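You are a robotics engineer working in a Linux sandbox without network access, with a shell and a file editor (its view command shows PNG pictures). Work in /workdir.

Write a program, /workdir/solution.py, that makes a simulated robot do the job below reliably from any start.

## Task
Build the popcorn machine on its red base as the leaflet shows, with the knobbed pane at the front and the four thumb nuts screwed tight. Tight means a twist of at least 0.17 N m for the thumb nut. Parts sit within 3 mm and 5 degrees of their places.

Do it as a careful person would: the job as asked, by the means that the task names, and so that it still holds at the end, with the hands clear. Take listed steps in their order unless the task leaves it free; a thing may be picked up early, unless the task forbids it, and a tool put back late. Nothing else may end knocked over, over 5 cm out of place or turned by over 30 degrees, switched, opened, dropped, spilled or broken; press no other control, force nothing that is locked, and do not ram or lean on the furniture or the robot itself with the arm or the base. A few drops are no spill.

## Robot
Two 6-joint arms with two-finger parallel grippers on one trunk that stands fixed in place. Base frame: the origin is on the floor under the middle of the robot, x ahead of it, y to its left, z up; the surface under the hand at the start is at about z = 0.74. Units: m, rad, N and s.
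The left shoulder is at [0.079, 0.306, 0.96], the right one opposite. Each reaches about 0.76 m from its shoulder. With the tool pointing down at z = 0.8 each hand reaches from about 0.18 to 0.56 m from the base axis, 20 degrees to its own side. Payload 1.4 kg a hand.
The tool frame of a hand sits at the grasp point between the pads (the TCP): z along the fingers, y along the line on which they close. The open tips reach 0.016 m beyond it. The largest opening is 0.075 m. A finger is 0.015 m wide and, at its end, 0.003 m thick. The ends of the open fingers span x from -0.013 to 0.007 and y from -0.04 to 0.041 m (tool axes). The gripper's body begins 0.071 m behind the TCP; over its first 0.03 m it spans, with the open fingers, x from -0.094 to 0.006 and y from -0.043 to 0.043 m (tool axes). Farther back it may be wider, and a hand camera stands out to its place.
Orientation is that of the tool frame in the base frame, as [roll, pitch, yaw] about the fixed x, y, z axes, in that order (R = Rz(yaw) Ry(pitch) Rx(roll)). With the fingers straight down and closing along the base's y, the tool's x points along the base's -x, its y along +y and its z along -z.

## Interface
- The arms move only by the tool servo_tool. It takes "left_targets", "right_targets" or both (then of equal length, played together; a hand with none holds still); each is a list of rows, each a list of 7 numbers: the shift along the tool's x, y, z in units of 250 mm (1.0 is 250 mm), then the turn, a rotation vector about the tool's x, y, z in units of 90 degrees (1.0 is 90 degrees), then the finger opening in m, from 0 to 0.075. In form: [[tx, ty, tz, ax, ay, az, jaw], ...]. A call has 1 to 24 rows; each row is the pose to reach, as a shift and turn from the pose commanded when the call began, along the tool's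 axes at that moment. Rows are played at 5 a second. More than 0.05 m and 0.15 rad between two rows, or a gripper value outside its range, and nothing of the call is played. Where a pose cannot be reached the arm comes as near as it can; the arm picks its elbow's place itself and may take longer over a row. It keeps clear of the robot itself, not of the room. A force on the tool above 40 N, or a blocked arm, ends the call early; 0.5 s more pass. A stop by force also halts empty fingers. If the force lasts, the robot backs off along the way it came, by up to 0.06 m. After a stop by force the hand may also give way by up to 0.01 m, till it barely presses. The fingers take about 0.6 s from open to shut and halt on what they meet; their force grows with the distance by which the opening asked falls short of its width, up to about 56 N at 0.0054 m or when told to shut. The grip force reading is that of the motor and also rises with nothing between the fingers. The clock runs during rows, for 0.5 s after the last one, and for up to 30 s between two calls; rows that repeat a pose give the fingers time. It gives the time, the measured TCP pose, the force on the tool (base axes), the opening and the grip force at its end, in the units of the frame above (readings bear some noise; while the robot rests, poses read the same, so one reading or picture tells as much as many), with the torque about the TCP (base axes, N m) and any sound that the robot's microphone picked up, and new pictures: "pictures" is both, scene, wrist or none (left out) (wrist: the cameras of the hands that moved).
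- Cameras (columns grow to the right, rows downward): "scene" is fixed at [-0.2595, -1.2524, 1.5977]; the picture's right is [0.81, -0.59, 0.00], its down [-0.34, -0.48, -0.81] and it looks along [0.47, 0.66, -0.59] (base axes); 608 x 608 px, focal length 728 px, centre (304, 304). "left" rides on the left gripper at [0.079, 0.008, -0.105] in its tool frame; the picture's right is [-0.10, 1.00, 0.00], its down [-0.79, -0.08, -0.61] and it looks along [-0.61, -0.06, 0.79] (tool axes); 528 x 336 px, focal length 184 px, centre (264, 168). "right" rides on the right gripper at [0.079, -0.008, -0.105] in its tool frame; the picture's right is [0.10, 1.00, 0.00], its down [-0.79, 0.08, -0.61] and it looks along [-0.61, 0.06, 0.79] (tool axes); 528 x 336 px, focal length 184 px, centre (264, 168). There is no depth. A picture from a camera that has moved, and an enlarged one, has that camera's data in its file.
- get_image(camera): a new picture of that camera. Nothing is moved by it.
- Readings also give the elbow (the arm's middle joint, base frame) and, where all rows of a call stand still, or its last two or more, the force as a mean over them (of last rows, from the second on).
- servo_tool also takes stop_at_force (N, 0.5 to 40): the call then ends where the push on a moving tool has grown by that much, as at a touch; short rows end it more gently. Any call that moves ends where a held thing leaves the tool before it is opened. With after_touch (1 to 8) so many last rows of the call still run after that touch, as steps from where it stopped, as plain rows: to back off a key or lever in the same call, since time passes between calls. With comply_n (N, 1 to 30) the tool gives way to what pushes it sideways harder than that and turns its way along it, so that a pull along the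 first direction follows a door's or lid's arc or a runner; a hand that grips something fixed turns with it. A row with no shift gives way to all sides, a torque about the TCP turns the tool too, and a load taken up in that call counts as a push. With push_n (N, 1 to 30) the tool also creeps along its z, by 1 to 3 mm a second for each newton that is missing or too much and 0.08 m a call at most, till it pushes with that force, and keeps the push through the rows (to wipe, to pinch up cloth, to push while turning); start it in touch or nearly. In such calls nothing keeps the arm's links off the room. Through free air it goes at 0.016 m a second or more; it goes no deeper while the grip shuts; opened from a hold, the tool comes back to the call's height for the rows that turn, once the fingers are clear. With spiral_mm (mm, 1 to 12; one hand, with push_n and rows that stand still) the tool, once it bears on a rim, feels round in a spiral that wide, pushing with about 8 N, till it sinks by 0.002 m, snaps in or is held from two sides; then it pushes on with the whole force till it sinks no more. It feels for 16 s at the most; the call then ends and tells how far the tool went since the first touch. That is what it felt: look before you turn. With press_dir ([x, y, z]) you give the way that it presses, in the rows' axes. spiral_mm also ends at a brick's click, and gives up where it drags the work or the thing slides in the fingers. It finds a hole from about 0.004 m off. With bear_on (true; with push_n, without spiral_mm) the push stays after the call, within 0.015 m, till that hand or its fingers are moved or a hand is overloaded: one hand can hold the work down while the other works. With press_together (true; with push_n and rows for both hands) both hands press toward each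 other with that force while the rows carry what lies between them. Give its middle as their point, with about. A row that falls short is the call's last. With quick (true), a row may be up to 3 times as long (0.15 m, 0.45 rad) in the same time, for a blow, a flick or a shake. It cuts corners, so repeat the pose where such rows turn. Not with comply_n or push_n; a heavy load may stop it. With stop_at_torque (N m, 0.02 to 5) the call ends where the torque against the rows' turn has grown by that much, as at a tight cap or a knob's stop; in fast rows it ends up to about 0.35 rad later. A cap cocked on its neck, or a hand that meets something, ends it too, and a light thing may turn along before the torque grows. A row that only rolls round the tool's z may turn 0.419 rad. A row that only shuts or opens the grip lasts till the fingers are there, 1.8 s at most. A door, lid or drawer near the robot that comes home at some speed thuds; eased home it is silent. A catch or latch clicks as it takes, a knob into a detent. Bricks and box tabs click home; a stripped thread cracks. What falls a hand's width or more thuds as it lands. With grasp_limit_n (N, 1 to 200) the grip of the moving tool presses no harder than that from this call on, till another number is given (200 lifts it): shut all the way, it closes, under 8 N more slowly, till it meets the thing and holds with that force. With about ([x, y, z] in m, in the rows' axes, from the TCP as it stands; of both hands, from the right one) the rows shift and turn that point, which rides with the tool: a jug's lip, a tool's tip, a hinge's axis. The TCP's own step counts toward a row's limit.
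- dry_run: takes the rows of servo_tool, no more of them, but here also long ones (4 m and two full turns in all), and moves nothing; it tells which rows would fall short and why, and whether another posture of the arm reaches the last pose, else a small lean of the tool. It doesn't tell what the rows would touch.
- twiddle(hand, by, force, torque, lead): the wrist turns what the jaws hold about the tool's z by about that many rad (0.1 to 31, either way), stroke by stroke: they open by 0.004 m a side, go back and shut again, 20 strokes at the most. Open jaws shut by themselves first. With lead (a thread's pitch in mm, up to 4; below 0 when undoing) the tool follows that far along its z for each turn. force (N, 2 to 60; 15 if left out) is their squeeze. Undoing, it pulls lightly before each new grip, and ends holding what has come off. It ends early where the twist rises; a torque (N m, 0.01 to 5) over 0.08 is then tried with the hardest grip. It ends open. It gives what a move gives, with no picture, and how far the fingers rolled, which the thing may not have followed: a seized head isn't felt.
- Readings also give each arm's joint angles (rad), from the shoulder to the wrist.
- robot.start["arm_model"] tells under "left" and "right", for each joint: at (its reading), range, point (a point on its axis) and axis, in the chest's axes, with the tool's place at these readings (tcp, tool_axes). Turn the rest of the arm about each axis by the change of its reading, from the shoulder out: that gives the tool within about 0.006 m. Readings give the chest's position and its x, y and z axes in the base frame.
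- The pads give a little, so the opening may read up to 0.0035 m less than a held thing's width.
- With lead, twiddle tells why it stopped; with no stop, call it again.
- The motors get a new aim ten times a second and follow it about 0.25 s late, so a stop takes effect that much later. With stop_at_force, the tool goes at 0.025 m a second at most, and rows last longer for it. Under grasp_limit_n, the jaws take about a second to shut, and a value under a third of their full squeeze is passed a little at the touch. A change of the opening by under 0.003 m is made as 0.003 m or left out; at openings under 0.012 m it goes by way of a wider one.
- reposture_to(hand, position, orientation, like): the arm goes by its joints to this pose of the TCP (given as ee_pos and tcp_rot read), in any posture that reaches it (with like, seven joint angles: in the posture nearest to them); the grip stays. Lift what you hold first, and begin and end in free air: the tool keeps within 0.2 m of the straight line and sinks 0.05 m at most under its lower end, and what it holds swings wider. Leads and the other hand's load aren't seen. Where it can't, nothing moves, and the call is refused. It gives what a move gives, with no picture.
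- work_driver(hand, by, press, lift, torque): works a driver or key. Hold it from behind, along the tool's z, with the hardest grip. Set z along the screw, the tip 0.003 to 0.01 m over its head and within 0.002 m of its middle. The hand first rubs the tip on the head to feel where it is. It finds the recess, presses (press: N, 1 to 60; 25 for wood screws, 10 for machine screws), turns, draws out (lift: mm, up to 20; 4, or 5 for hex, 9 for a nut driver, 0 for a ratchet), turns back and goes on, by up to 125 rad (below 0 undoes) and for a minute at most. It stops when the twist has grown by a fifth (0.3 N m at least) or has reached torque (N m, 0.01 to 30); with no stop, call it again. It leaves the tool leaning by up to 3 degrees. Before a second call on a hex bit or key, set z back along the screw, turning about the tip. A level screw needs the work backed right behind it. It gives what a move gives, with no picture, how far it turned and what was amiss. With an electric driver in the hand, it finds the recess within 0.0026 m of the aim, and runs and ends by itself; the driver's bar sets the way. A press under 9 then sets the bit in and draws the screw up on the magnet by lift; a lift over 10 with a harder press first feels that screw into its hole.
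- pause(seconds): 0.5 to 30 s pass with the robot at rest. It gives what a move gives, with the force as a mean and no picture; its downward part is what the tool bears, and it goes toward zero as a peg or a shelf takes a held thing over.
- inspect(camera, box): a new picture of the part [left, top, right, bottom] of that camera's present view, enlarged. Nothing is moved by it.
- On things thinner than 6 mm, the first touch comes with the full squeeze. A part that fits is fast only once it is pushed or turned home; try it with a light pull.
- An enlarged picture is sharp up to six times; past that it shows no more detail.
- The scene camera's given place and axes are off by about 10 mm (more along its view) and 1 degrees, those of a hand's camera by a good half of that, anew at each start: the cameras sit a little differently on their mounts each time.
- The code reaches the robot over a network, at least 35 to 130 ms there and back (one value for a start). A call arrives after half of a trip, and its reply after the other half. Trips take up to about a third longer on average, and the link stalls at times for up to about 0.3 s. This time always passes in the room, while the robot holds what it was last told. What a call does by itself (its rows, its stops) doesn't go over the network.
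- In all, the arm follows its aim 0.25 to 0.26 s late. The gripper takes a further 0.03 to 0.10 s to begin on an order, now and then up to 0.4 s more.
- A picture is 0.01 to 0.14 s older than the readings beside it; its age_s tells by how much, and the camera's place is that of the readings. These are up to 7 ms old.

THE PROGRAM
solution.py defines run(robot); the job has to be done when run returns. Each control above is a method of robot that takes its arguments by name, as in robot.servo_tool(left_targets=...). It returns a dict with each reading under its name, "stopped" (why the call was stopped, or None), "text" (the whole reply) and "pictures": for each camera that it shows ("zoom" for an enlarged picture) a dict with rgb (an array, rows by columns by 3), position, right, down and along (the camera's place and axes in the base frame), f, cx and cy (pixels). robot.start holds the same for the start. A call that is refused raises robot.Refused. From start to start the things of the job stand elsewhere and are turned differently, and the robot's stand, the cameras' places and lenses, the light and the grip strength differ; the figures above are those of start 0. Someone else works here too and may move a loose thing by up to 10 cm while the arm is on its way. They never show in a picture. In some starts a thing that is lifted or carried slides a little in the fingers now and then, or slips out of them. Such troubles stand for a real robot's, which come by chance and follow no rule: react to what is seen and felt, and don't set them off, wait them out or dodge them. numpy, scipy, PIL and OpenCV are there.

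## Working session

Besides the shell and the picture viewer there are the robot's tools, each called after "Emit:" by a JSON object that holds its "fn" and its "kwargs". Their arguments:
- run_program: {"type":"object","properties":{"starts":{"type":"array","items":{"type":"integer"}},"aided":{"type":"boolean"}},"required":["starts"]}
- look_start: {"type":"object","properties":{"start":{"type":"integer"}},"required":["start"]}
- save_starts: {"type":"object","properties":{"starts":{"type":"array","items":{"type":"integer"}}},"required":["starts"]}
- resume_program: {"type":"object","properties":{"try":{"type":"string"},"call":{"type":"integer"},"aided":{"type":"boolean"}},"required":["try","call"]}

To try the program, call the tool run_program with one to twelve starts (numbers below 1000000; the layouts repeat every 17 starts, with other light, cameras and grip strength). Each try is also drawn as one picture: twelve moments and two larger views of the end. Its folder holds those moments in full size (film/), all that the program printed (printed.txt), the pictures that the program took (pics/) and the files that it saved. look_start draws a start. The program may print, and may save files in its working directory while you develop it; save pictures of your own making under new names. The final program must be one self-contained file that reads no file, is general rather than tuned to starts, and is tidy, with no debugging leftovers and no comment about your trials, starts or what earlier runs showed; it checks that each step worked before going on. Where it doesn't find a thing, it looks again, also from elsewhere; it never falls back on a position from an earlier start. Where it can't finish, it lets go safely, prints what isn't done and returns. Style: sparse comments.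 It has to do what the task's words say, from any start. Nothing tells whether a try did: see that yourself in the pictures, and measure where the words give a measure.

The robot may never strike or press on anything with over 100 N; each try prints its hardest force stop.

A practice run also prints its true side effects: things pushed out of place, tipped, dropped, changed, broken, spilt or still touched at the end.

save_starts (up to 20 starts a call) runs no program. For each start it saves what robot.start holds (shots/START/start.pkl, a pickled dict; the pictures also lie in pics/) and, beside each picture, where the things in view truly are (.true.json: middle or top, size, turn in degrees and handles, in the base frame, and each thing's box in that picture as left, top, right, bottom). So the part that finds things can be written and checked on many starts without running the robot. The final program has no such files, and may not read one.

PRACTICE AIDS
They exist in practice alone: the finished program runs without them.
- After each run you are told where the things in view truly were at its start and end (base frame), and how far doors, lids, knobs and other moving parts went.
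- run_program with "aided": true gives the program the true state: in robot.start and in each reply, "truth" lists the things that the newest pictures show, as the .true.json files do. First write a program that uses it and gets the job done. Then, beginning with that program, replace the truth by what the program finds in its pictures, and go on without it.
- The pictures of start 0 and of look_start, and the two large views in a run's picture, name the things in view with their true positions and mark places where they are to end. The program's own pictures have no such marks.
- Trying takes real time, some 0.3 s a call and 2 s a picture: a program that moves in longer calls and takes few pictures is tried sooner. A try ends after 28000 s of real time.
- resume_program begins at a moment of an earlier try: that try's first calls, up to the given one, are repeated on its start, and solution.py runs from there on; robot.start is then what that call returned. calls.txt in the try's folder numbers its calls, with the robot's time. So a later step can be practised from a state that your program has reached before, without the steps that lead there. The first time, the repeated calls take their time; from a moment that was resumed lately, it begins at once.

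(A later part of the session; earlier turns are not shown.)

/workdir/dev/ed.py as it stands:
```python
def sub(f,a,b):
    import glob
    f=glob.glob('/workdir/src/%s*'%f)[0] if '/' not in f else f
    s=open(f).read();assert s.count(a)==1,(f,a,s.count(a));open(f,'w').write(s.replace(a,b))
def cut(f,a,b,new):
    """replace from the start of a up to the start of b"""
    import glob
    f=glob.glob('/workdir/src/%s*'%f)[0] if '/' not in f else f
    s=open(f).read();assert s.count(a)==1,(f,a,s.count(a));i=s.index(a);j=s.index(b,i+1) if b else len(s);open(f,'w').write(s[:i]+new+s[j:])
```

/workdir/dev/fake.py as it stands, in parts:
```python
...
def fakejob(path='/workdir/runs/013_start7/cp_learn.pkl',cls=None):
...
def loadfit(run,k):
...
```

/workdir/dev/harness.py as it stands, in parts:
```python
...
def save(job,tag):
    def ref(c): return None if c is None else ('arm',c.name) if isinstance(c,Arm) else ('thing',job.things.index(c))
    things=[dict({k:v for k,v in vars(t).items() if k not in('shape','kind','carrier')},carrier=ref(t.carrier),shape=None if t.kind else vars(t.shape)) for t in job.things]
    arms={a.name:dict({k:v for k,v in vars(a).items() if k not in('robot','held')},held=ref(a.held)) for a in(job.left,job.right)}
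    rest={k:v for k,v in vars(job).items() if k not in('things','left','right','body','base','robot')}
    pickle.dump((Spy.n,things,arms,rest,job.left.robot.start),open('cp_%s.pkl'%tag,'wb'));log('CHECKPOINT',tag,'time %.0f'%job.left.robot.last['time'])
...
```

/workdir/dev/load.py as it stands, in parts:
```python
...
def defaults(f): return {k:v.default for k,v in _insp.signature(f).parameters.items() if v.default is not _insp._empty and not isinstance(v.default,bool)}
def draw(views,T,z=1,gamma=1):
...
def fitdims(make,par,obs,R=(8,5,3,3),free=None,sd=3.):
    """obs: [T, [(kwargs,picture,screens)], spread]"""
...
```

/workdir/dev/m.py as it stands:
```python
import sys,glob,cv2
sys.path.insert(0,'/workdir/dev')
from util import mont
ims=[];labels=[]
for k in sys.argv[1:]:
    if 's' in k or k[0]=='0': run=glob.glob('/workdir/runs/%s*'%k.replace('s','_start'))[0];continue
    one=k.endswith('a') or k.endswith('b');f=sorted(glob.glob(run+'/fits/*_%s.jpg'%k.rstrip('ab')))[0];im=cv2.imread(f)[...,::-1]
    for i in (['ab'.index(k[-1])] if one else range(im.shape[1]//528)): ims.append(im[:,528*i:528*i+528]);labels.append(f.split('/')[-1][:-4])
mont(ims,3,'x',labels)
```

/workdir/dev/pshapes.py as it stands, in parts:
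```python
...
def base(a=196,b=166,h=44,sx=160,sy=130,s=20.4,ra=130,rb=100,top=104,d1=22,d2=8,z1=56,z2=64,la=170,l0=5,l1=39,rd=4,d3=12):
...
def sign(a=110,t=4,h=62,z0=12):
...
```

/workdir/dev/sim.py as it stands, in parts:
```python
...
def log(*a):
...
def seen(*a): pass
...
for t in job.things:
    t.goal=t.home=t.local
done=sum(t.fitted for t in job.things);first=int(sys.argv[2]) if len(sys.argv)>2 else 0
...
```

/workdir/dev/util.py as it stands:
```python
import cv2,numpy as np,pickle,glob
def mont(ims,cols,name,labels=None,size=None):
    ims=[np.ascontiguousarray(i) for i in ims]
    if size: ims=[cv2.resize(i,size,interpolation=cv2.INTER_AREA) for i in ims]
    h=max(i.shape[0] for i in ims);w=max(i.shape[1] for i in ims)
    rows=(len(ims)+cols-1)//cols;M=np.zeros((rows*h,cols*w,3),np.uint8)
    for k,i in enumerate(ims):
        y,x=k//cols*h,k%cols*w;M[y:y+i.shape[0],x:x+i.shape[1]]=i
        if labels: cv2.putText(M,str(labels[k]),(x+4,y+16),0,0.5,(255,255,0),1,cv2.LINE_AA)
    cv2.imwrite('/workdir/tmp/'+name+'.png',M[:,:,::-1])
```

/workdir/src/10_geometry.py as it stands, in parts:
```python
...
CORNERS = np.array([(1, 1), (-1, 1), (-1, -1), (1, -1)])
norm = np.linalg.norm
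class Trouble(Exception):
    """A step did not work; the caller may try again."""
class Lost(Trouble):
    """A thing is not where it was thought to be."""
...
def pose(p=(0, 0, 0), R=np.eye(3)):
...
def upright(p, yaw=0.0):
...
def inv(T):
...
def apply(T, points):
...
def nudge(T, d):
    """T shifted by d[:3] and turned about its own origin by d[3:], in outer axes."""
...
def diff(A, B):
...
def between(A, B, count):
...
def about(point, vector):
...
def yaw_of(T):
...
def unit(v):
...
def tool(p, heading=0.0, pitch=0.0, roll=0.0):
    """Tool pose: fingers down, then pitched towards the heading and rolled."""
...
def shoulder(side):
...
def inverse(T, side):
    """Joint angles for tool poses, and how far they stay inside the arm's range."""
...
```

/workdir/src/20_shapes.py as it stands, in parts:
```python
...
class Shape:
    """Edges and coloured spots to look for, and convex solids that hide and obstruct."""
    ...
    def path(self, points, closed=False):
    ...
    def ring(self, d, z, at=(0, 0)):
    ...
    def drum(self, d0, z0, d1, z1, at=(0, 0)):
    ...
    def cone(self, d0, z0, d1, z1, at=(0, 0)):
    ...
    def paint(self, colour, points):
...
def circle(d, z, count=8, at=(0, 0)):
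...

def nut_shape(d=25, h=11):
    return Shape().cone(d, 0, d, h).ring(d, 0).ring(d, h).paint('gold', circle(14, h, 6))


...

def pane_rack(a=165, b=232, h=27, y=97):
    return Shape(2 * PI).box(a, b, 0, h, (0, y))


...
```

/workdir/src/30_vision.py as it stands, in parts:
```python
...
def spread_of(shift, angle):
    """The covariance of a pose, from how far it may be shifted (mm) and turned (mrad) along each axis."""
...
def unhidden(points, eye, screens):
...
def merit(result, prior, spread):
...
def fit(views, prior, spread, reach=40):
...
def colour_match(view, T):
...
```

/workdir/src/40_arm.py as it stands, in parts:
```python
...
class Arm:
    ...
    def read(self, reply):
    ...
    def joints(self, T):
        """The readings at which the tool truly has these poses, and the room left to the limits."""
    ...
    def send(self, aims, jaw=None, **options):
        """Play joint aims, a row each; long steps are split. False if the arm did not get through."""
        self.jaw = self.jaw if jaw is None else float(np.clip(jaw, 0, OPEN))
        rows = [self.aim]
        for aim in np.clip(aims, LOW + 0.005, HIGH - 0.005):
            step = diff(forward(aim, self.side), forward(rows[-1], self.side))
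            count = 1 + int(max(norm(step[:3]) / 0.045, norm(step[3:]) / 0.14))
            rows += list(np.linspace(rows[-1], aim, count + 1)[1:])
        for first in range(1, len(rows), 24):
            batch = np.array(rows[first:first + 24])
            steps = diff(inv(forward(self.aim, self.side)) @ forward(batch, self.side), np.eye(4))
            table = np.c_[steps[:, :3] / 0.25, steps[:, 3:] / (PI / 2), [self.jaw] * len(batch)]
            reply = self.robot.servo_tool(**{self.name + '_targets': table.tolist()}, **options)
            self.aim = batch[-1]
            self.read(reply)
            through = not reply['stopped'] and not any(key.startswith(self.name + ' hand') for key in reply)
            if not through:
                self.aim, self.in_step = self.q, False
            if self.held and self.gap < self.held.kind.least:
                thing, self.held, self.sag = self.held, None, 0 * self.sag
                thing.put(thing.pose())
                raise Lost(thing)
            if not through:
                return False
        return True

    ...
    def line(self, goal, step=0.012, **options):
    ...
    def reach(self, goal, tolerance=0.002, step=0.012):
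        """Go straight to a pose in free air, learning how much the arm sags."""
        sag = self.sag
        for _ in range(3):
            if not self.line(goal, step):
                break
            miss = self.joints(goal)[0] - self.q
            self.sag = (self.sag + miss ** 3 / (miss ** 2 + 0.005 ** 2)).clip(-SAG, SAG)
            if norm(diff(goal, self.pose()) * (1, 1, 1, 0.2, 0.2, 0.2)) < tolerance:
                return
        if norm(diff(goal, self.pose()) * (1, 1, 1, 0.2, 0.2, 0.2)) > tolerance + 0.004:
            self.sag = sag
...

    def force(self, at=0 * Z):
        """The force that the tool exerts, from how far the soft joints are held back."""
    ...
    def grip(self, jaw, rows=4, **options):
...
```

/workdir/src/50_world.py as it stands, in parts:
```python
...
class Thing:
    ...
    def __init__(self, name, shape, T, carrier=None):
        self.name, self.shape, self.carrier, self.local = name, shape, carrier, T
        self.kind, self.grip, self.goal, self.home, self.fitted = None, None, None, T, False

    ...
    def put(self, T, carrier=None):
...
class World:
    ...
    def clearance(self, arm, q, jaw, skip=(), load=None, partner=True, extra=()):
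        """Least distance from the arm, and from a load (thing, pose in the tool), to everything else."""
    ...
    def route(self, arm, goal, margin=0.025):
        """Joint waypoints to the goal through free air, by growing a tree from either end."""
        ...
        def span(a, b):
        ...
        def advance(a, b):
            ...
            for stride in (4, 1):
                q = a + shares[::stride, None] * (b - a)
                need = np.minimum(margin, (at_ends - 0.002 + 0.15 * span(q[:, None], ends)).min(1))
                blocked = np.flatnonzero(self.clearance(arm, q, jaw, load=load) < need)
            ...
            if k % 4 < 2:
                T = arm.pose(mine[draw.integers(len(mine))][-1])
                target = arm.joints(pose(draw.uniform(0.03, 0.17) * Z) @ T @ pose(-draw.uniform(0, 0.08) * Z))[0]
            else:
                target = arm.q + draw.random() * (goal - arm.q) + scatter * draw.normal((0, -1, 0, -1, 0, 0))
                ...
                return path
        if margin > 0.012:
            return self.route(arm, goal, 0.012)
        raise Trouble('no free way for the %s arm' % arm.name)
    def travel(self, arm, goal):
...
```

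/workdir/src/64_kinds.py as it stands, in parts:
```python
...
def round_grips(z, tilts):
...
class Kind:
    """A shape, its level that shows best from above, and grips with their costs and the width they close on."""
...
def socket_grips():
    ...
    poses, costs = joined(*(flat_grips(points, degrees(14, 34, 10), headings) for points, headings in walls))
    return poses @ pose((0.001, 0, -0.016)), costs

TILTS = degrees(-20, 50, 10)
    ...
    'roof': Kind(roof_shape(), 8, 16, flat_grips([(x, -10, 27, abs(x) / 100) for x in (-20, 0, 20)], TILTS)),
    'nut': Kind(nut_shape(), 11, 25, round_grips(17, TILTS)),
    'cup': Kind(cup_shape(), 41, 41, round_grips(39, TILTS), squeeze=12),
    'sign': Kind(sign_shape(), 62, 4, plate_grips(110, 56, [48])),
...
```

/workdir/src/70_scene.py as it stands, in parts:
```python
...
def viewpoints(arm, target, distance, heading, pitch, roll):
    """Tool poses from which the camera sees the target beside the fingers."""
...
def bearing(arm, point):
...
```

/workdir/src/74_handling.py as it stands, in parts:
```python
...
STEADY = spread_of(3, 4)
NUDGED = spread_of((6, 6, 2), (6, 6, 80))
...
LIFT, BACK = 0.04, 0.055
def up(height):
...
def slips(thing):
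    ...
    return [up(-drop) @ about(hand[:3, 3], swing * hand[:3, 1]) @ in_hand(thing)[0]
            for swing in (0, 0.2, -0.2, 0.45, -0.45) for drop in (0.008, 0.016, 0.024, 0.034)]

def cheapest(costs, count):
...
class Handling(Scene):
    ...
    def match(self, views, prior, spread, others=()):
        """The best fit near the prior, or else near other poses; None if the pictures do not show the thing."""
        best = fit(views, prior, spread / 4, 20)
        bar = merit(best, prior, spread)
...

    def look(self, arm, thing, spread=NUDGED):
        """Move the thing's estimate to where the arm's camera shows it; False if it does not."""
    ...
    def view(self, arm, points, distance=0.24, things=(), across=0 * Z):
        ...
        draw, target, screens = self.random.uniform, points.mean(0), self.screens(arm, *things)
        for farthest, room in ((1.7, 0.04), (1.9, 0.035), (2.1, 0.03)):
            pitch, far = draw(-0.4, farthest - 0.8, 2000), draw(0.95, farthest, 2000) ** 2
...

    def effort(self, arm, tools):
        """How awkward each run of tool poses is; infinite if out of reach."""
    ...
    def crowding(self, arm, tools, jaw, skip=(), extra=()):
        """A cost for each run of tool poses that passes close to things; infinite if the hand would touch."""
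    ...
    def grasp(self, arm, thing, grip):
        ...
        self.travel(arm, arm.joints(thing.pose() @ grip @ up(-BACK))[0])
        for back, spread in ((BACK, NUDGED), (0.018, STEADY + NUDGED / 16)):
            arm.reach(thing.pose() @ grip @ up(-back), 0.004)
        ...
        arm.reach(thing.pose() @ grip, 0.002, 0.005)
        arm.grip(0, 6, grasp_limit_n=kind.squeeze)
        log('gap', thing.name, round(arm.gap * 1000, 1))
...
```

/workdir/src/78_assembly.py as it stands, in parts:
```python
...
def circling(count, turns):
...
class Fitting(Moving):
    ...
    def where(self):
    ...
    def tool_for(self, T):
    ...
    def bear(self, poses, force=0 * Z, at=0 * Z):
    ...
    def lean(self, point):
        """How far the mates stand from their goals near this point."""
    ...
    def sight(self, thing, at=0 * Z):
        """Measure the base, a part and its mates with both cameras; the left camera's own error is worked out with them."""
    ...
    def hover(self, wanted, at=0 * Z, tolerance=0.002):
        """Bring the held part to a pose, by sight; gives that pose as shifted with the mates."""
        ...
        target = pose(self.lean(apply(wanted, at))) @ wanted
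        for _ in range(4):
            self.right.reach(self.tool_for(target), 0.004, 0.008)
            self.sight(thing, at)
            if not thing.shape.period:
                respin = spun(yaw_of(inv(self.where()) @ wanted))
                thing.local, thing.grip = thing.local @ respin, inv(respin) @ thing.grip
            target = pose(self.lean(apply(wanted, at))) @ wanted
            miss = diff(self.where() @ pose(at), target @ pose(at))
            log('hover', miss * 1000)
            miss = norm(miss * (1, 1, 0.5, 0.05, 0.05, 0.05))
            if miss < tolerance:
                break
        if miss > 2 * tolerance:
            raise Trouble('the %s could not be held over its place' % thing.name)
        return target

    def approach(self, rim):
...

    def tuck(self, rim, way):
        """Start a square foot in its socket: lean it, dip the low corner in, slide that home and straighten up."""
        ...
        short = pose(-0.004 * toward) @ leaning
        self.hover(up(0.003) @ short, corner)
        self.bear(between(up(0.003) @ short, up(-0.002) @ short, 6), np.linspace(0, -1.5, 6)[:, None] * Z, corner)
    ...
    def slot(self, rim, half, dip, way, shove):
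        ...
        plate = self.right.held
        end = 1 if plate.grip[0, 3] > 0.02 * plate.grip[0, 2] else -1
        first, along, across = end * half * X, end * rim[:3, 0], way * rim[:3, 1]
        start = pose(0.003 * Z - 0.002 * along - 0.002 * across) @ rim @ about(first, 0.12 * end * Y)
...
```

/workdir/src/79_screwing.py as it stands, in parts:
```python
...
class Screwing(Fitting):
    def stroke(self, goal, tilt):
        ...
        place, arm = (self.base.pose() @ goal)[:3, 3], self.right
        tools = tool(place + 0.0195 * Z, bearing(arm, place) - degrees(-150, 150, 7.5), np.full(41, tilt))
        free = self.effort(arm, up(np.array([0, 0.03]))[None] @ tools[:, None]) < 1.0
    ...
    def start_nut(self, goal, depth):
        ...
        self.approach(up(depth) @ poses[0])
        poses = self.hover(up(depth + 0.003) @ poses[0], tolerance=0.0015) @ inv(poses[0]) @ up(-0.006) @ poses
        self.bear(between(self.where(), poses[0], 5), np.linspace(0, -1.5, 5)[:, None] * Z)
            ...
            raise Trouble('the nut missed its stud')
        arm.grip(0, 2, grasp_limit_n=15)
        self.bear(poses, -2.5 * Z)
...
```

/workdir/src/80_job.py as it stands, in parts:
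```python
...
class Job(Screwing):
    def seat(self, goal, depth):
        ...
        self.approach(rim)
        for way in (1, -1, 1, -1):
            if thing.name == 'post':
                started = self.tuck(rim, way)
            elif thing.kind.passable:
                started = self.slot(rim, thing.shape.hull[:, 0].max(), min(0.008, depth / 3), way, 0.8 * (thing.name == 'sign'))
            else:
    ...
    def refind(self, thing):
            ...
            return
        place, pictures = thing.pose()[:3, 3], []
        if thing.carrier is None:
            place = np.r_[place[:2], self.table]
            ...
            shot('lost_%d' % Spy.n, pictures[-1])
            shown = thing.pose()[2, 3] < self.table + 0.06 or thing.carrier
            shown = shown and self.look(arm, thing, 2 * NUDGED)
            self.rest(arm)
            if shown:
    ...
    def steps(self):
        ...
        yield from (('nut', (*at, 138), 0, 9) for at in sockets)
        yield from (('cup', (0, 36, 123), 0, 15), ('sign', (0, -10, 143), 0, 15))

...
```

```bash
cd /workdir; python - <<'EOF'
import sys; sys.path.insert(0,'/workdir/dev')
from ed import sub
sub('/workdir/dev/harness.py',"'base','robot')}","'base','robot','mates')}")
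EOF
cat > dev/t34.py <<'EOF'
exec(open('/workdir/dev/fake.py').read())
np.set_printoptions(precision=1)
for r in ('20/cp_trouble_0097','20/cp_trouble_0109','20/cp_trouble_0121','22/cp_trouble_0097','22/cp_trouble_0107','21/cp_trouble_0143','22/cp_trouble_0203','22/cp_trouble_0219'):
    job=fakejob('/workdir/runs/029_start%s.pkl'%r);a=job.right
    print(r,'q',np.round(a.q,2).tolist(),'lag',(a.aim-a.q)*1e3,'F',a.force(),'tool in base',apply(inv(job.base.pose()),a.pose()[:3,3])*1e3,(inv(job.base.pose())@a.pose())[:3,2],diff(a.pose(a.aim),a.pose())*1e3)
def blame(job,arm,q):
    load=arm.held and (arm.held,arm.held.local);jaw=max(arm.gap,arm.jaw)
    print(' all %.0f'%(1e3*job.clearance(arm,q,jaw,load=load)[0]),'nopartner %.0f'%(1e3*job.clearance(arm,q,jaw,load=load,partner=False)[0]),'body/table %.0f'%(1e3*job.clearance(arm,q,jaw,skip=job.things,load=load,partner=False)[0]),np.round(q,2).tolist())
for r,n in (('17/cp_trouble_0299','left'),('21/cp_trouble_0210','right'),('20/cp_trouble_0226','left'),('19/cp_trouble_0209','left')):
    job=fakejob('/workdir/runs/029_start%s.pkl'%r);a=getattr(job,n);print(r,a.gap,a.jaw)
    blame(job,a,a.q);blame(job,a,inverse(tool(shoulder(a.side) + (0.12, 0.2 * a.side, 0.1), 1.03 * a.side, 0.5), a.side)[0])
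EOF
python dev/t34.py; python dev/m.py 029s21 1 2 3 029s19 2 029s18 43 46a 46b 49a 49b
```

```text
20/cp_trouble_0097 q [0.37, 0.72, 1.53, 0.71, -0.4, -1.2] lag [ 26.1  84.3  31.5 -94.6 -17.7 -12.5] F [  4.1   5.9 -17.9] tool in base [-67.3  81.1  18.5] [-0.4  0.  -0.9] [ -8.6  12.  -40.9   8.8  20.8  39.9]
20/cp_trouble_0109 q [0.37, 0.72, 1.52, 0.72, -0.4, -1.19] lag [  25.8   77.7   33.9 -107.8  -23.8  -19.4] F [  4.3   6.2 -17.3] tool in base [-67.   80.9  18.2] [-0.4  0.  -0.9] [ -5.3  14.2 -38.3  21.1   4.1  46.7]
20/cp_trouble_0121 q [0.37, 0.72, 1.53, 0.71, -0.41, -1.19] lag [ 26.1  79.7  31.2 -89.4 -10.1 -14.6] F [  3.9   5.4 -17.5] tool in base [-68.4  81.6  18.4] [-0.4  0.  -0.9] [ -8.2  10.8 -39.2   1.9  17.3  40.7]
22/cp_trouble_0097 q [0.11, 0.71, 1.55, 0.91, -0.4, -1.61] lag [ 29.5  84.5  29.2 -75.3 -21.9 -15.4] F [  2.1   3.9 -17.4] tool in base [ 94.3 -77.2  18.7] [-0.4  0.  -0.9] [ -9.4  14.8 -39.6  16.7  34.6  43.3]
22/cp_trouble_0107 q [0.2, 0.71, 1.55, 0.9, -0.22, -1.53] lag [ 17.9  79.5  27.8 -76.4 -31.3 -10.6] F [  2.4   1.8 -16. ] tool in base [ 87.9 -77.8  18.7] [-0.2  0.  -1. ] [ -7.4  11.5 -38.   23.7  34.3  28.6]
21/cp_trouble_0143 q [0.17, 0.46, 1.96, 0.59, -0.23, -1.24] lag [  13.5   77.4   44.2 -116.3  -27.2  -21.6] F [  6.4   2.4 -23.9] tool in base [ 87.6 -78.7  17.3] [-0.2  0.  -1. ] [ -3.    8.7 -33.5  25.3   4.   36.3]
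22/cp_trouble_0203 q [0.37, 1.15, 0.34, 1.47, 0.27, 0.74] lag [  -4.8   54.6 -136.8   65.7    1.6   -4.3] F [-2.5 -0.7  4.6] tool in base [-113.8   97.   116.1] [ 0.   0.3 -0.9] [  2.9  -2.    6.5   3.7 -15.2  -1.1]
22/cp_trouble_0219 q [0.37, 1.17, 0.26, 1.52, 0.26, 0.74] lag [-6.2 -8.3 -3.3  7.3  3.  -5.5] F [-0.7 -0.4  0.7] tool in base [-112.    94.5  123.3] [ 0.   0.3 -0.9] [ 0.4 -4.1  4.9 -2.7 -4.3 -1.7]
17/cp_trouble_0299 0.0297 0.0295
 all 5 nopartner 5 body/table 32 [-1.09, -0.02, 2.23, 0.46, -0.09, -0.15]
 all 62 nopartner 62 body/table 62 [1.03, -0.39, 1.84, 1.19, 0.0, 0.0]
21/cp_trouble_0210 0.0295 0.0295
 all 4 nopartner 4 body/table 151 [0.52, 0.41, 1.74, 0.31, 0.63, 0.74]
 all 64 nopartner 64 body/table 64 [-1.03, -0.39, 1.84, 1.19, -0.0, -0.0]
20/cp_trouble_0226 0.0749 0.075
 all 62 nopartner 62 body/table 62 [1.04, -0.38, 1.84, 1.19, -0.0, -0.0]
 all 62 nopartner 62 body/table 62 [1.03, -0.39, 1.84, 1.19, 0.0, 0.0]
19/cp_trouble_0209 0.0745 0.075
 all 63 nopartner 63 body/table 63 [1.02, -0.38, 1.84, 1.17, 0.0, 0.0]
 all 63 nopartner 63 body/table 63 [1.03, -0.39, 1.84, 1.19, 0.0, 0.0]
```

View /workdir/tmp/x.png

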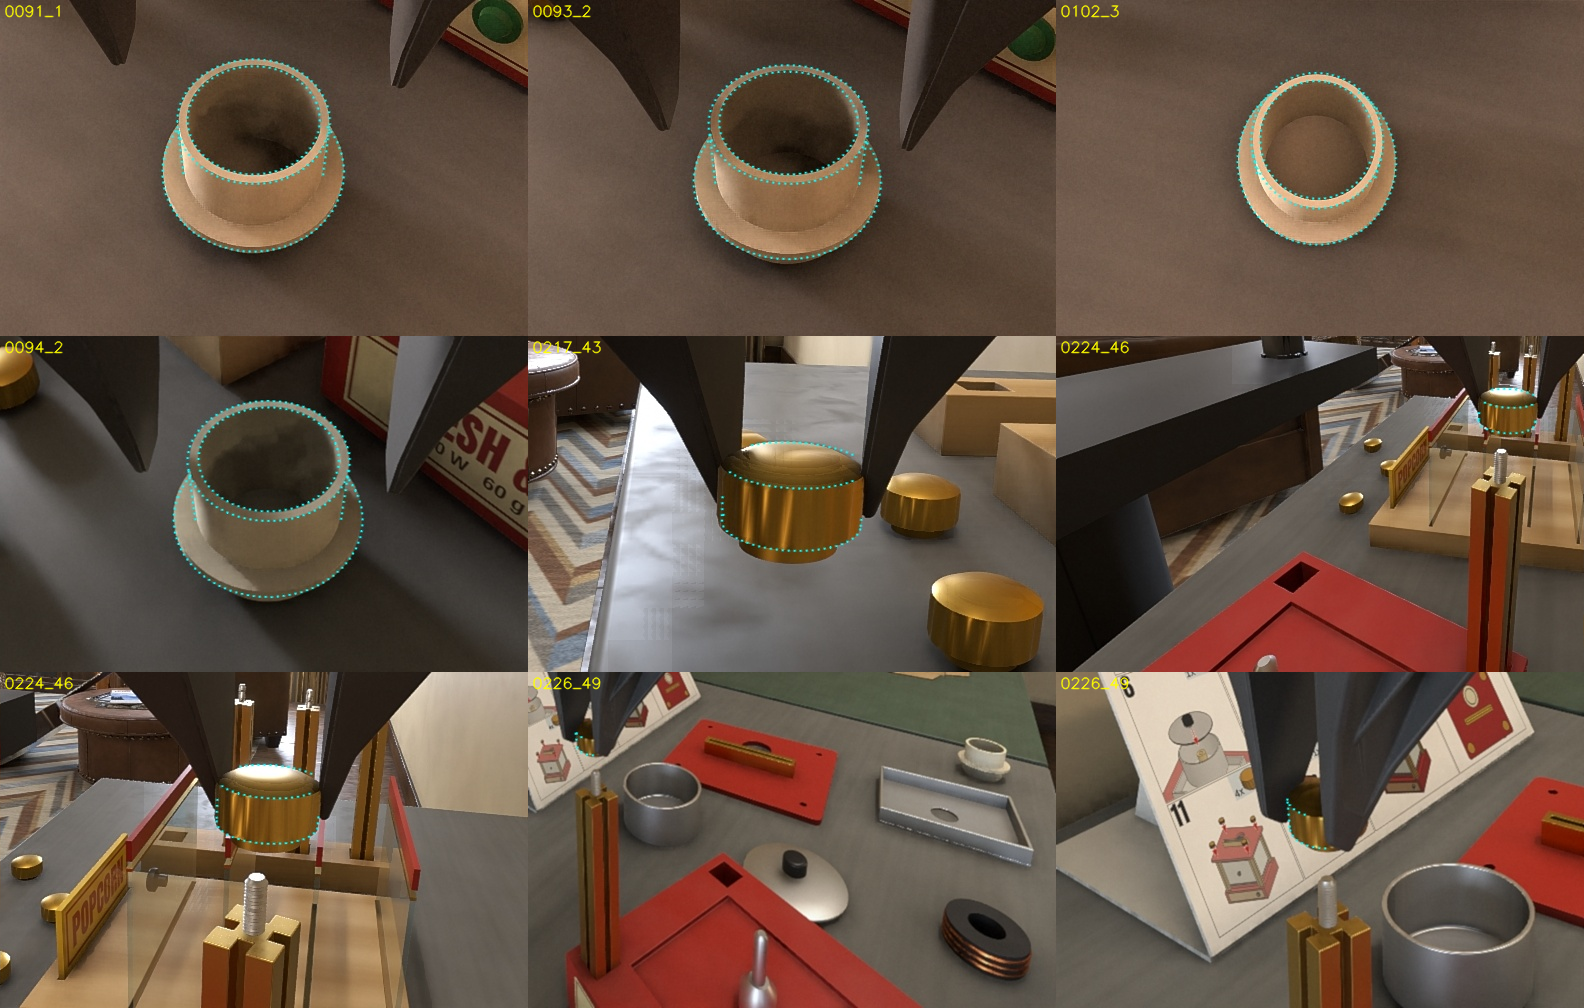

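```bash
cd /workdir; sed -n 14,40p dev/load.py; cat > dev/t35.py <<'EOF'
exec(open('/workdir/dev/fake.py').read())
def nut(d=25,z0=4,z1=14,collar=17,dome=3.5,c0=0):
    s=Shape().cone(d,z0,d,z1).ring(d,z0).ring(d,z1).cone(collar,c0,collar,z0).ring(collar,c0)
    return s.cone(d,z1,d*.62,z1+dome*.62).drum(d*.62,z1+dome*.62,3,z1+dome)
def cup(d=41,h=42,inner=35.6,flange=53,f0=16,f1=19,low=39):
    s=Shape().cone(low,f1,d,h).ring(d,h).ring(inner,h).cone(flange,f0,flange,f1).ring(flange,f1).ring(flange,f0).ring(low,f1)
    return s.drum(36,0,38,f0)
obs=[]
for k in (41,42,43,46,52,58):
    n,T,prior,sc,views=loadfit('029_start18',k);obs.append([T@up(-.0035),[({},p,s) for _,p,s in views],spread_of(3,(30,30,1))])
par=defaults(nut);r=fitdims(nut,par,obs,R=(5,4,3,3),free=['z0','z1','collar','dome']);print(r)
par=r if isinstance(r,dict) else r[0]
ims=[draw((nut(**par),o[1][-1][1],o[1][-1][2]),o[0]) for o in obs[:4]]
obs=[]
for run,ks in (('029_start21',range(1,12)),('029_start19',(1,2,5,6,7,8,9)),('029_start18',(1,2,3,4,5))):
    for k in ks:
        try: n,T,prior,sc,views=loadfit(run,k)
        except Exception: continue
        if n[:3]=='cup': obs.append([T@up(-.001),[({},p,s) for _,p,s in views],spread_of(2,(10,10,1))])
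par=defaults(cup);r=fitdims(cup,par,obs,R=(5,4,3,3),free=['inner','flange','f0','f1','low']);print(r)
par=r if isinstance(r,dict) else r[0]
ims+=[draw((cup(**par),o[1][-1][1],o[1][-1][2]),o[0]) for o in (obs[1],obs[2],obs[8],obs[-3],obs[-1])]
mont([i[::-1,::-1] for i in ims],3,'x')
EOF
python dev/t35.py
```

```text
    """obs: [T, [(kwargs,picture,screens)], spread]"""
    par=dict(par);keys=free or list(par);T0=[o[0].copy() for o in obs];n=len(keys)
    for reach in R:
        B=[];cache={}
        for m,(T,views,spread) in enumerate(obs):
            for kw,p,sc in views:
                key=str(kw)
                if key not in cache: cache[key]=[make(**kw,**par)]+[make(**kw,**{**par,k:par[k]+.1}) for k in keys]
                sh,*alt=cache[key];pts,px,nr=edge_points(sh,T,p,sc,3)
                if not len(pts): continue
                eye=apply(inv(T),p.T[:3,3]);S=sh.segments(eye);L=apply(inv(T),pts);D=S[:,1]-S[:,0]
                t=np.clip(((L[:,None]-S[:,0])*D).sum(2)/((D*D).sum(1)+1e-18),0,1);i=norm(S[:,0]+t[...,None]*D-L[:,None],axis=2).argmin(1);t=t[np.arange(len(i)),i][:,None]
                J=np.zeros((len(pts),n+6*len(obs)));J[:,n+6*m:n+6*m+6]=edge_jacobian(p,T,pts,nr)
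                for k,a in enumerate(alt):
                    A=a.segments(eye)[i];J[:,k]=((p.project(apply(T,A[:,0]+t*(A[:,1]-A[:,0])))-px)*nr).sum(1)/.1
                B.append((J,*edge_candidates(p,px,nr,reach+2)))
        J,C,Q=map(np.concatenate,zip(*B));d=np.zeros(J.shape[1])
        P=np.diag(np.concatenate([[sd]*n]+[o[2] for o in obs])**-2.);e=np.concatenate([[0]*n]+[diff(a,o[0]) for a,o in zip(T0,obs)])
        for sig in np.geomspace(reach/2,max(reach/6,.6),10):
            r,w=soft_match(C-(J@d)[:,None],Q,sig);H=J.T@(J*w[:,None])+P;d+=np.linalg.solve(H,J.T@(w*r)+P@(e-d))
        for k,key in enumerate(keys): par[key]+=d[k]
        for m,o in enumerate(obs): o[0]=nudge(o[0],d[n+6*m:n+6*m+6])
    s=np.sqrt(np.diag(np.linalg.inv(H)))
    print(', '.join('%s=%.2f(%.2f)'%(k,par[k],x) for k,x in zip(keys,s)))
    return parTraceback (most recent call last):
  File "/workdir/dev/t35.py", line 11, in <module>
    par=defaults(nut);r=fitdims(nut,par,obs,R=(5,4,3,3),free=['z0','z1','collar','dome']);print(r)
                        ~~~~~~~^^^^^^^^^^^^^^^^^^^^^^^^^^^^^^^^^^^^^^^^^^^^^^^^^^^^^^^^^^
  File "<string>", line 31, in fitdims
ValueError: all the input arrays must have same number of dimensions, but the array at index 0 has 1 dimension(s) and the array at index 1 has 2 dimension(s)
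```

View /workdir/tmp/x.png

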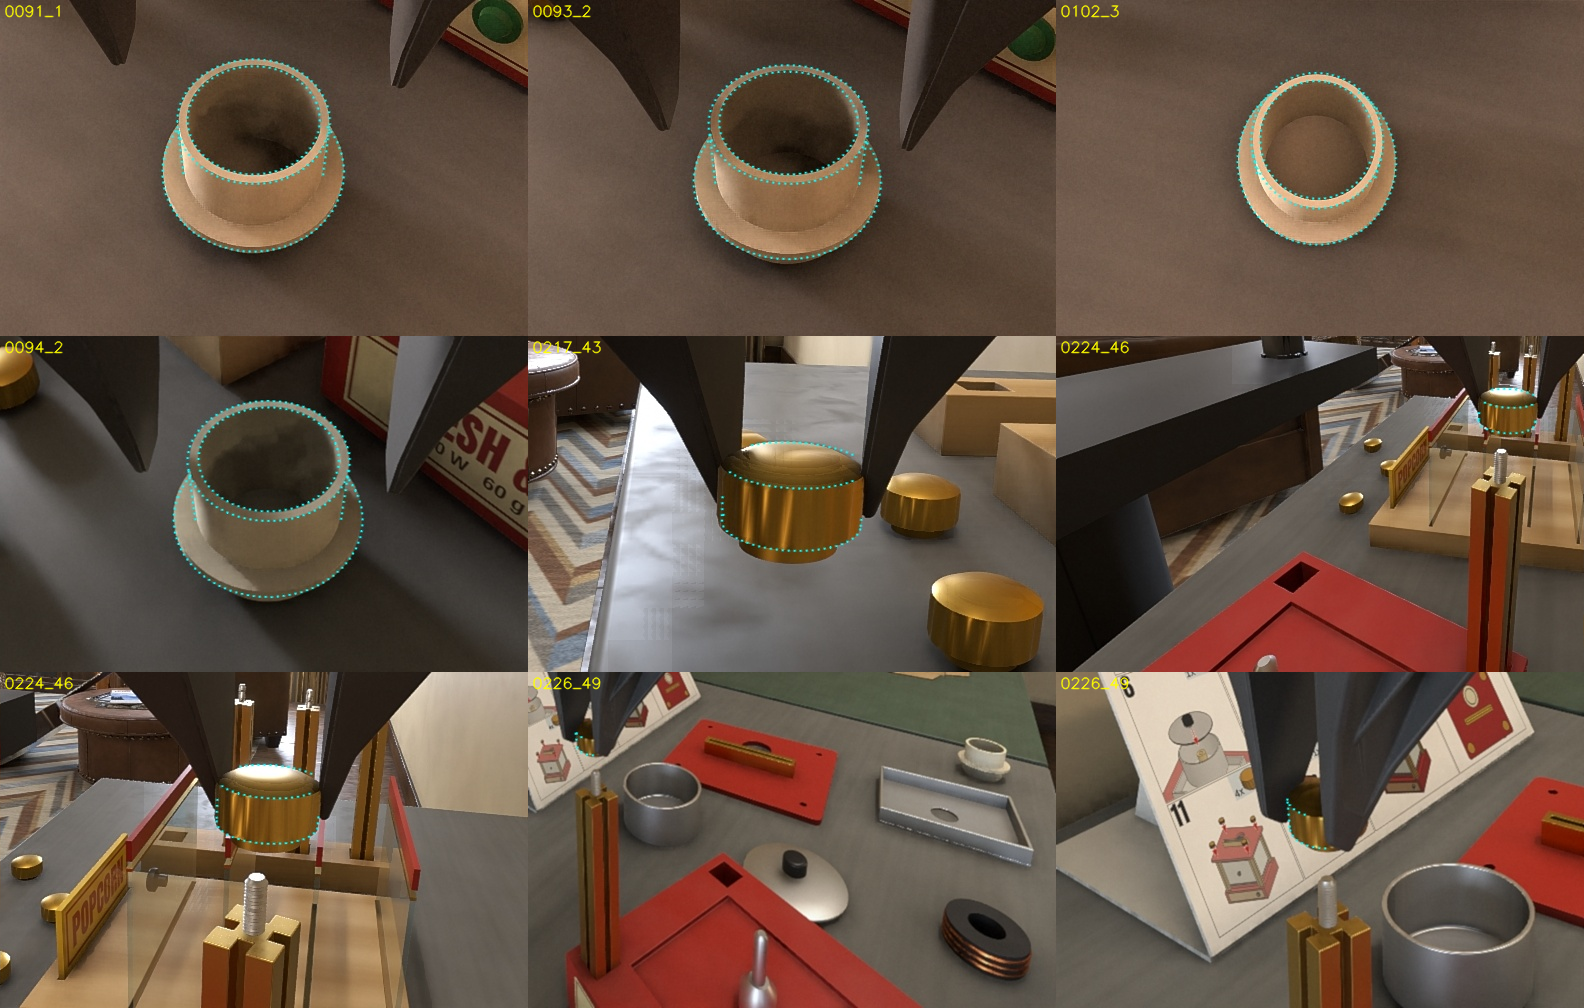

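```bash
cd /workdir; sed -i 's/spread_of(3,(30,30,1))/[.003]*3+[.03,.03,.001]/; s/spread_of(2,(10,10,1))/[.002]*3+[.01,.01,.001]/' dev/t35.py; python dev/t35.py 2>&1 | grep -v "^{"
```

```text
z0=4.09(0.06), z1=14.47(0.06), collar=17.28(0.15), dome=3.53(0.17)
inner=36.57(0.02), flange=53.96(0.04), f0=18.11(0.04), f1=18.25(0.04), low=38.99(0.05)
```

View /workdir/tmp/x.png

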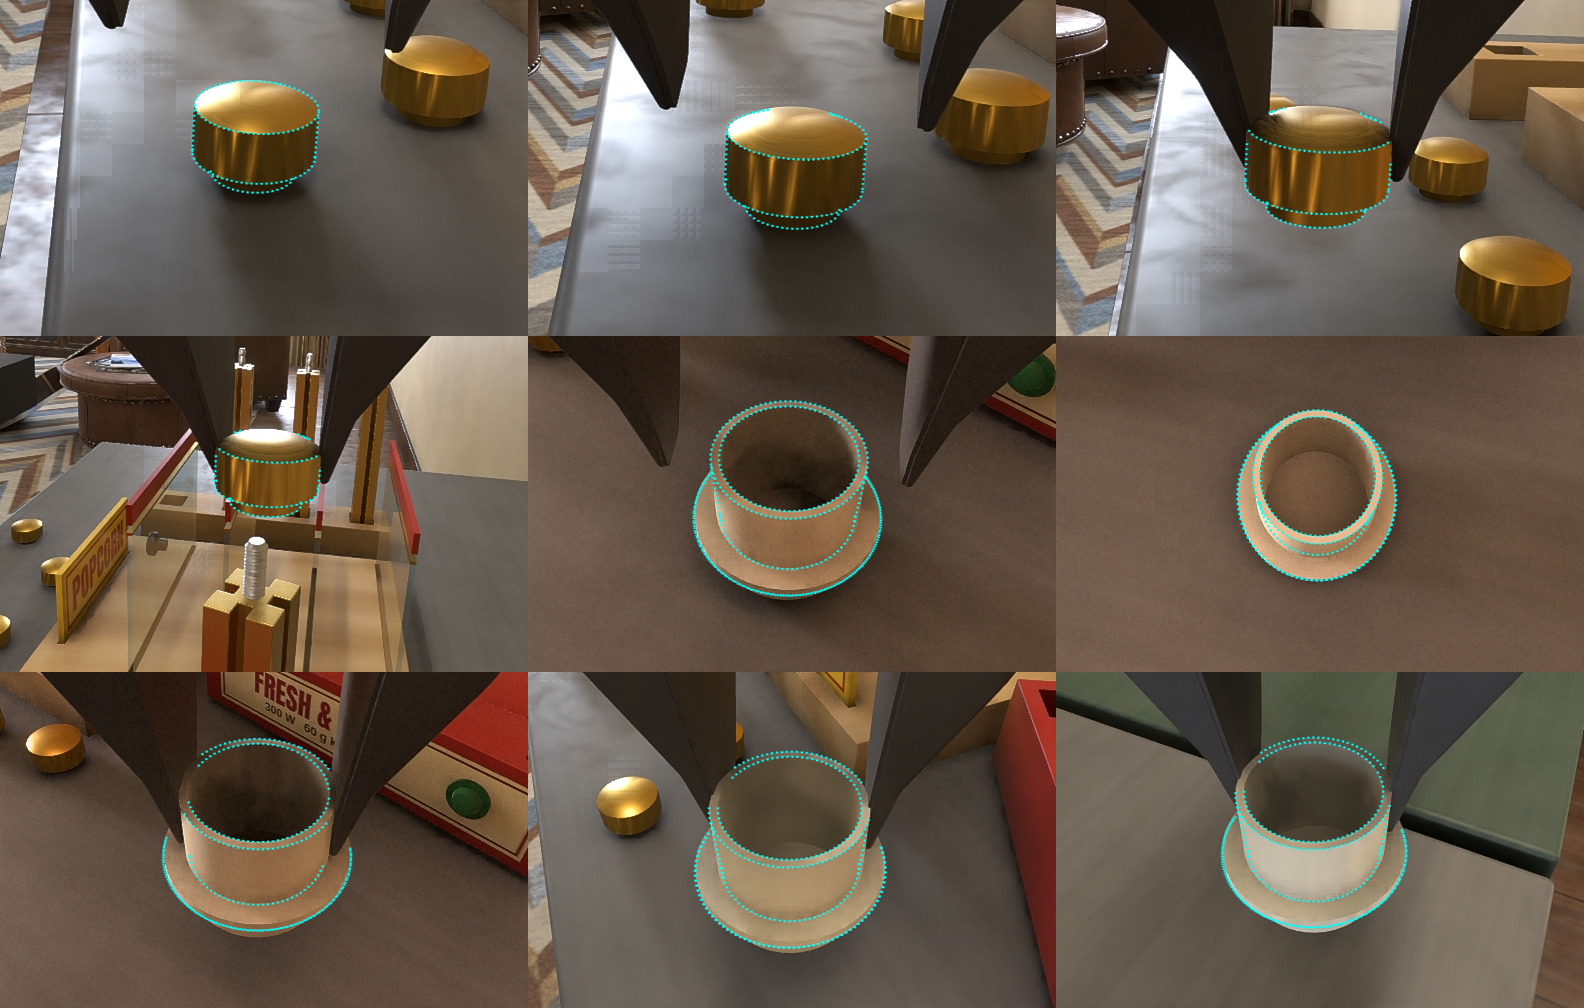

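```bash
cd /workdir; grep -h " gap " runs/029_*/log.txt | awk '{print $3,$4}' | sort | uniq -c | tr '\n' ';'; echo; sed -i 's/def cup(d=41,h=42,inner=35.6,flange=53,f0=16,f1=19,low=39)/def cup(d=40.5,h=42,inner=36,flange=53,f0=18.3,f1=21,low=40)/' dev/t35.py; python dev/t35.py 2>&1 | grep -v "^{" | tail -1
cat > /tmp/e7.py <<'EOF'
import sys; sys.path.insert(0,'/workdir/dev')
from ed import sub,cut
cut('20',"def nut_shape(","def pane_rack(",'''def nut_shape(d=24.6, z0=4, z1=14.3, collar=17, h=17.8):
    shape = Shape().cone(d, z0, d, z1).ring(d, z0).ring(d, z1).cone(collar, 0, collar, z0).ring(collar, 0)
    return shape.drum(d, z1, 10, h - 0.5).paint('gold', circle(14, h - 1, 6)).paint('gold', circle(d, 9))


def cup_shape(d=40.5, h=42, inner=36, flange=53.2, f0=18.3, f1=21):
    shape = Shape().cone(d - 1, f1, d, h).ring(d, h).ring(inner, h).cone(flange, f0, flange, f1).ring(flange, f0).ring(flange, f1)
    return shape.drum(d - 3, 0, d - 1, f0).paint('cream', circle(38, h)).paint('cream', circle(d, 32))


''')
sub('64',"Kind(nut_shape(), 11, 25, round_grips(17, TILTS))","Kind(nut_shape(), 14, 24.6, round_grips(19.5, TILTS))")
sub('64',"Kind(cup_shape(), 41, 41, round_grips(39, TILTS), squeeze=12)","Kind(cup_shape(), 42, 40, round_grips(44, TILTS), squeeze=12)")
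sub('80',"('cup', (0, 36, 123), 0, 15)","('cup', (0, 36, 119.7), 0, 18.3)")
sub('64',"return poses @ pose((0.001, 0, -0.016)), costs","return poses @ pose((-0.0005, 0, -0.016)), costs")
cut('74',"        for back, spread in ((BACK, NUDGED)","        arm.grip(0, 6,",'''        near = inv(grip) @ up(0.018) @ grip if thing is self.base else up(-0.018)
        for standoff, spread in ((up(-BACK), NUDGED), (near, STEADY + NUDGED / 16)):
            arm.reach(thing.pose() @ grip @ standoff, 0.004)
            before = thing.pose()
            if not self.look(arm, thing, spread):
                arm.line(before @ grip @ up(-BACK))
                raise Lost(thing)
            if norm(diff(thing.pose() @ grip, before @ grip)[:3]) > 0.003:
                arm.reach(thing.pose() @ grip @ standoff, 0.004)
        arm.reach(thing.pose() @ grip, 0.0025, 0.006)
''')
# reach: do not lean on what is met
sub('40',"""            miss = self.joints(goal)[0] - self.q
""","""            miss = self.joints(goal)[0] - self.q
            if norm(diff(goal, self.pose())[:3]) > 0.008 and attempt:
                break
""")
sub('40',"""        sag = self.sag
        for _ in range(3):""","""        sag = self.sag
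        for attempt in range(3):""")
# match: colour inside the ranking
cut('74',"        best = fit(views, prior, spread / 4, 20)","    def look(",'''        best, bar = None, -1
        starts = [prior, prior, *nudge(prior, self.random.multivariate_normal(np.zeros(6), spread, 3)), *others]
        for k, T in enumerate(starts):
            found = fit(views, T, spread, 50) if k else fit(views, T, spread / 4, 20)
            worth = merit(found, prior if k < 5 else T, spread) - 0.04 * (k > 0) - 0.04 * (k >= 5)
            if worth > bar and found[1] > 0.38 and colour_match(views[0], found[0]) > 0.1:
                best, bar = found, worth
            if k and best and best[1] > 0.62:
                break
        seen(views, (best or found)[0], prior, best[1] if best else 0)
        return best

''')
sub('74',"for drop in (0.008, 0.016, 0.024, 0.034)]","for drop in (0.008, 0.016, 0.024, 0.034) if drop < thing.shape.hull[:, 2].max() / 2]")
# view
cut('74',"        for farthest, room in","    def effort(",'''        pitch, far = draw(-0.4, 1.0, 3000), draw(0.95, 2.0, 3000) ** 2
        T = viewpoints(arm, target, far * distance, bearing(arm, target) + draw(-1.2, 1.2, 3000), pitch, draw(-0.8, 0.8, 3000))
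        q, eyes = arm.joints(T)[0], (T @ arm.mount)[:, :3, 3]
        costs = 0.5 * (self.effort(arm, T[:, None]) + pitch) + 0.2 * norm(q - arm.q, axis=1) + 1.5 * far + 2 * (unit(eyes - target) @ across) ** 2
        (ranked,), best = cheapest(costs, 3000), []
        while len(ranked) and len(best) < 60:
            best += list(ranked[:100][self.clearance(arm, q[ranked[:100]], arm.jaw) > 0.035])
            ranked = ranked[100:]
        if not best:
            raise Trouble('no view for the %s arm' % arm.name)
        hidden = np.array([1 - unhidden(points, eye, screens).mean() for eye in eyes[best]])
        k = np.argmin(costs[best] + 3 * hidden)
        log('view', arm.name, *(round(float(v[k]), 2) for v in (far[best] * distance, pitch[best], hidden)))
        self.travel(arm, q[best[k]])

''')
# route
sub('50',"""                T = arm.pose(mine[draw.integers(len(mine))][-1])
                target = arm.joints(pose(draw.uniform(0.03, 0.17) * Z) @ T @ pose(-draw.uniform(0, 0.08) * Z))[0]
""","""                lift, back = ((0, 0.05), (0.06, 0), (0.04, 0.04), (0.12, 0), (0, 0.1), (0.12, 0.05))[k // 4 % 6]
                T = arm.pose(mine[draw.integers(len(mine))][-1])
                target = arm.joints(pose(lift * Z) @ T @ pose(-back * Z))[0]
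""")
sub('50',"+ 0.15 * span(q[:, None], ends)).min(1))","+ 6 * margin * span(q[:, None], ends)).min(1))")
sub('50',"""        if margin > 0.012:
            return self.route(arm, goal, 0.012)""","""        if margin > 0.008:
            return self.route(arm, goal, margin / 2)""")
# tuck: the corner by reach
cut('78',"    def tuck(self","        self.hover(up(0.003) @ short",'''    def awkwardness(self, T):
        tools = self.tool_for(T)[None, None]
        return (self.effort(self.right, tools) + self.crowding(self.right, tools, self.right.gap, [self.right.held]))[0]

    def tuck(self, rim, attempt):
        """Start a square foot in its socket: lean it, dip the low corner in, slide that home and straighten up."""
        side = self.right.held.grip[:3, 1]
        corners = [0.01 * (i * np.cross(side, Z) + j * side) for i, j in CORNERS]
        leanings = [rim @ about(corner, np.cross(Z, unit(corner)) * 0.14) for corner in corners]
        (usable,) = cheapest(np.array([self.awkwardness(T) for T in leanings]) + 0.3 * (CORNERS[:, 0] < 0), 3)
        if not len(usable):
            raise Trouble('there is no room to lean the post')
        corner, leaning = corners[usable[attempt % len(usable)]], leanings[usable[attempt % len(usable)]]
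        toward = rim[:3, :3] @ unit(corner)
        short = pose(-0.004 * toward) @ leaning
''')
sub('80',"for way in (1, -1, 1, -1):\n            if thing.name == 'post':\n                started = self.tuck(rim, way)","for attempt in range(4):\n            if thing.name == 'post':\n                started = self.tuck(rim, attempt)")
sub('80',"min(0.008, depth / 3), way, 0.8","min(0.008, depth / 3), (-1) ** attempt, 0.8")
sub('78',"""        end = 1 if plate.grip[0, 3] > 0.02 * plate.grip[0, 2] else -1
""","""        end = min((1, -1), key=lambda end: self.awkwardness(rim @ about(end * half * X, 0.12 * end * Y))
                  - 0.4 * np.sign(end * (plate.grip[0, 3] - 0.02 * plate.grip[0, 2])))
""")
# drops
sub('40',"""                thing.put(thing.pose())
                raise Lost(thing)""","""                thing.put(thing.pose())
                thing.dropped = True
                raise Lost(thing)""")
sub('50',"self.kind, self.grip, self.goal, self.home, self.fitted = None, None, None, T, False","self.kind, self.grip, self.goal, self.home = None, None, None, T\n        self.fitted = self.dropped = False")
sub('80',"""        place, pictures = thing.pose()[:3, 3], []
""","""        if thing.dropped:
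            below = upright((*thing.pose()[:2, 3], self.table + thing.kind.floor), yaw_of(thing.pose()))
            thing.local, thing.dropped = thing.home if norm((below - thing.home)[:2, 3]) < 0.02 else below, False
        place, pictures = thing.pose()[:3, 3], []
""")
sub('80',"""            shown = thing.pose()[2, 3] < self.table + 0.06 or thing.carrier
            shown = shown and self.look(arm, thing, 2 * NUDGED)
""","""            shown = self.look(arm, thing, 2 * NUDGED)
""")
# nuts
cut('79',"        poses = self.hover(up(depth + 0.003)","        arm.grip(0, 2, grasp_limit_n=15)",'''        for _ in range(4):
            seated = up(-0.004) @ self.hover(up(depth + 0.003) @ poses[0], tolerance=0.0012)
            self.bear(between(self.where(), seated, 4), np.linspace(0, -1, 4)[:, None] * Z)
            log('  nut down', diff(self.where(), goal)[:3] * 1000, arm.force())
            rounds = circling(24, 3) * np.linspace(0.4, 1, 24)[:, None]
            self.bear(pose(0.001 * rounds) @ seated, rounds - 1.5 * Z)
            log('  nut stirred', diff(self.where(), goal)[:3] * 1000, arm.force())
            self.sight(nut)
            miss = (self.where()[:3, 3] - goal[:3, 3] - self.lean(goal[:3, 3])) * (1, 1, 0)
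            log('  nut seen', miss * 1000, diff(self.where(), goal)[2] * 1000, self.where()[:2, 2] * 1000)
            if norm(miss) < 0.0012:
                break
        else:
            raise Trouble('the nut missed its stud')
        poses = up(-0.001) @ pose(self.where()[:3, 3] - goal[:3, 3]) @ poses
''')
sub('79',"tool(place + 0.0195 * Z,","tool(place + 0.0205 * Z,")
EOF
python /tmp/e7.py; export OMP_NUM_THREADS=1; cat > dev/t36.py <<'EOF'
exec(open('/workdir/dev/fake.py').read())
for r,n in (('17/cp_trouble_0299','left'),('21/cp_trouble_0210','right'),('19/cp_8','right'),('21/cp_6','right')):
    job=fakejob('/workdir/runs/029_start%s.pkl'%r);a=getattr(job,n)
    for i in range(3):
        t0=time.time();p=job.route(a,inverse(tool(shoulder(a.side) + (0.12, 0.2 * a.side, 0.1), 1.03 * a.side, 0.5), a.side)[0]);print(r,len(p),round(time.time()-t0,1))
EOF
python dev/t36.py | tr '\n' ';'; sed -i 's/t.goal=t.home=t.local/t.goal=t.home=t.local;t.dropped=False/' dev/sim.py;  (timeout 400 python dev/sim.py 029_start20/cp_drag.pkl 5 2>&1 | cut -c1-120 > /tmp/s4.txt &  timeout 400 python dev/sim.py 029_start22/cp_drag.pkl 5 2>&1 | cut -c1-120 > /tmp/s7.txt; wait); grep -v "direct\|relay\|pass" /tmp/s4.txt | uniq| head -40; echo; grep -v "direct\|relay\|pass" /tmp/s7.txt | uniq| head -40
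```

```text
      3 base 7.5;      3 base 7.6;      1 cup 38.2;      1 cup 38.3;      1 cup 38.5;      1 cup 39.3;      1 cup 39.6;      1 cup 44.7;      2 cup 49.5;      1 nut 23.7;      1 nut 23.8;      1 post 19.1;      1 post 19.3;      1 post 19.4;      9 post 19.5;      2 post 19.6;      4 post 19.7;      1 post 19.8;      1 roof 15.8;
inner=36.16(0.02), flange=52.72(0.04), f0=17.78(0.05), f1=20.86(0.03), low=40.54(0.04)
17/cp_trouble_0299 2 3.8;17/cp_trouble_0299 2 3.6;17/cp_trouble_0299 2 3.3;21/cp_trouble_0210 2 0.1;21/cp_trouble_0210 2 0.1;21/cp_trouble_0210 2 0.1;19/cp_8 2 5.7;19/cp_8 2 5.4;19/cp_8 2 5.1;21/cp_6 2 1.2;21/cp_6 2 5.3;21/cp_6 2 5.3;    TROUBLE the post did not go in persist>install>install>seat:24
FAILED the post did not go in

    TROUBLE the post did not go in persist>install>install>seat:24
FAILED the post did not go in
```

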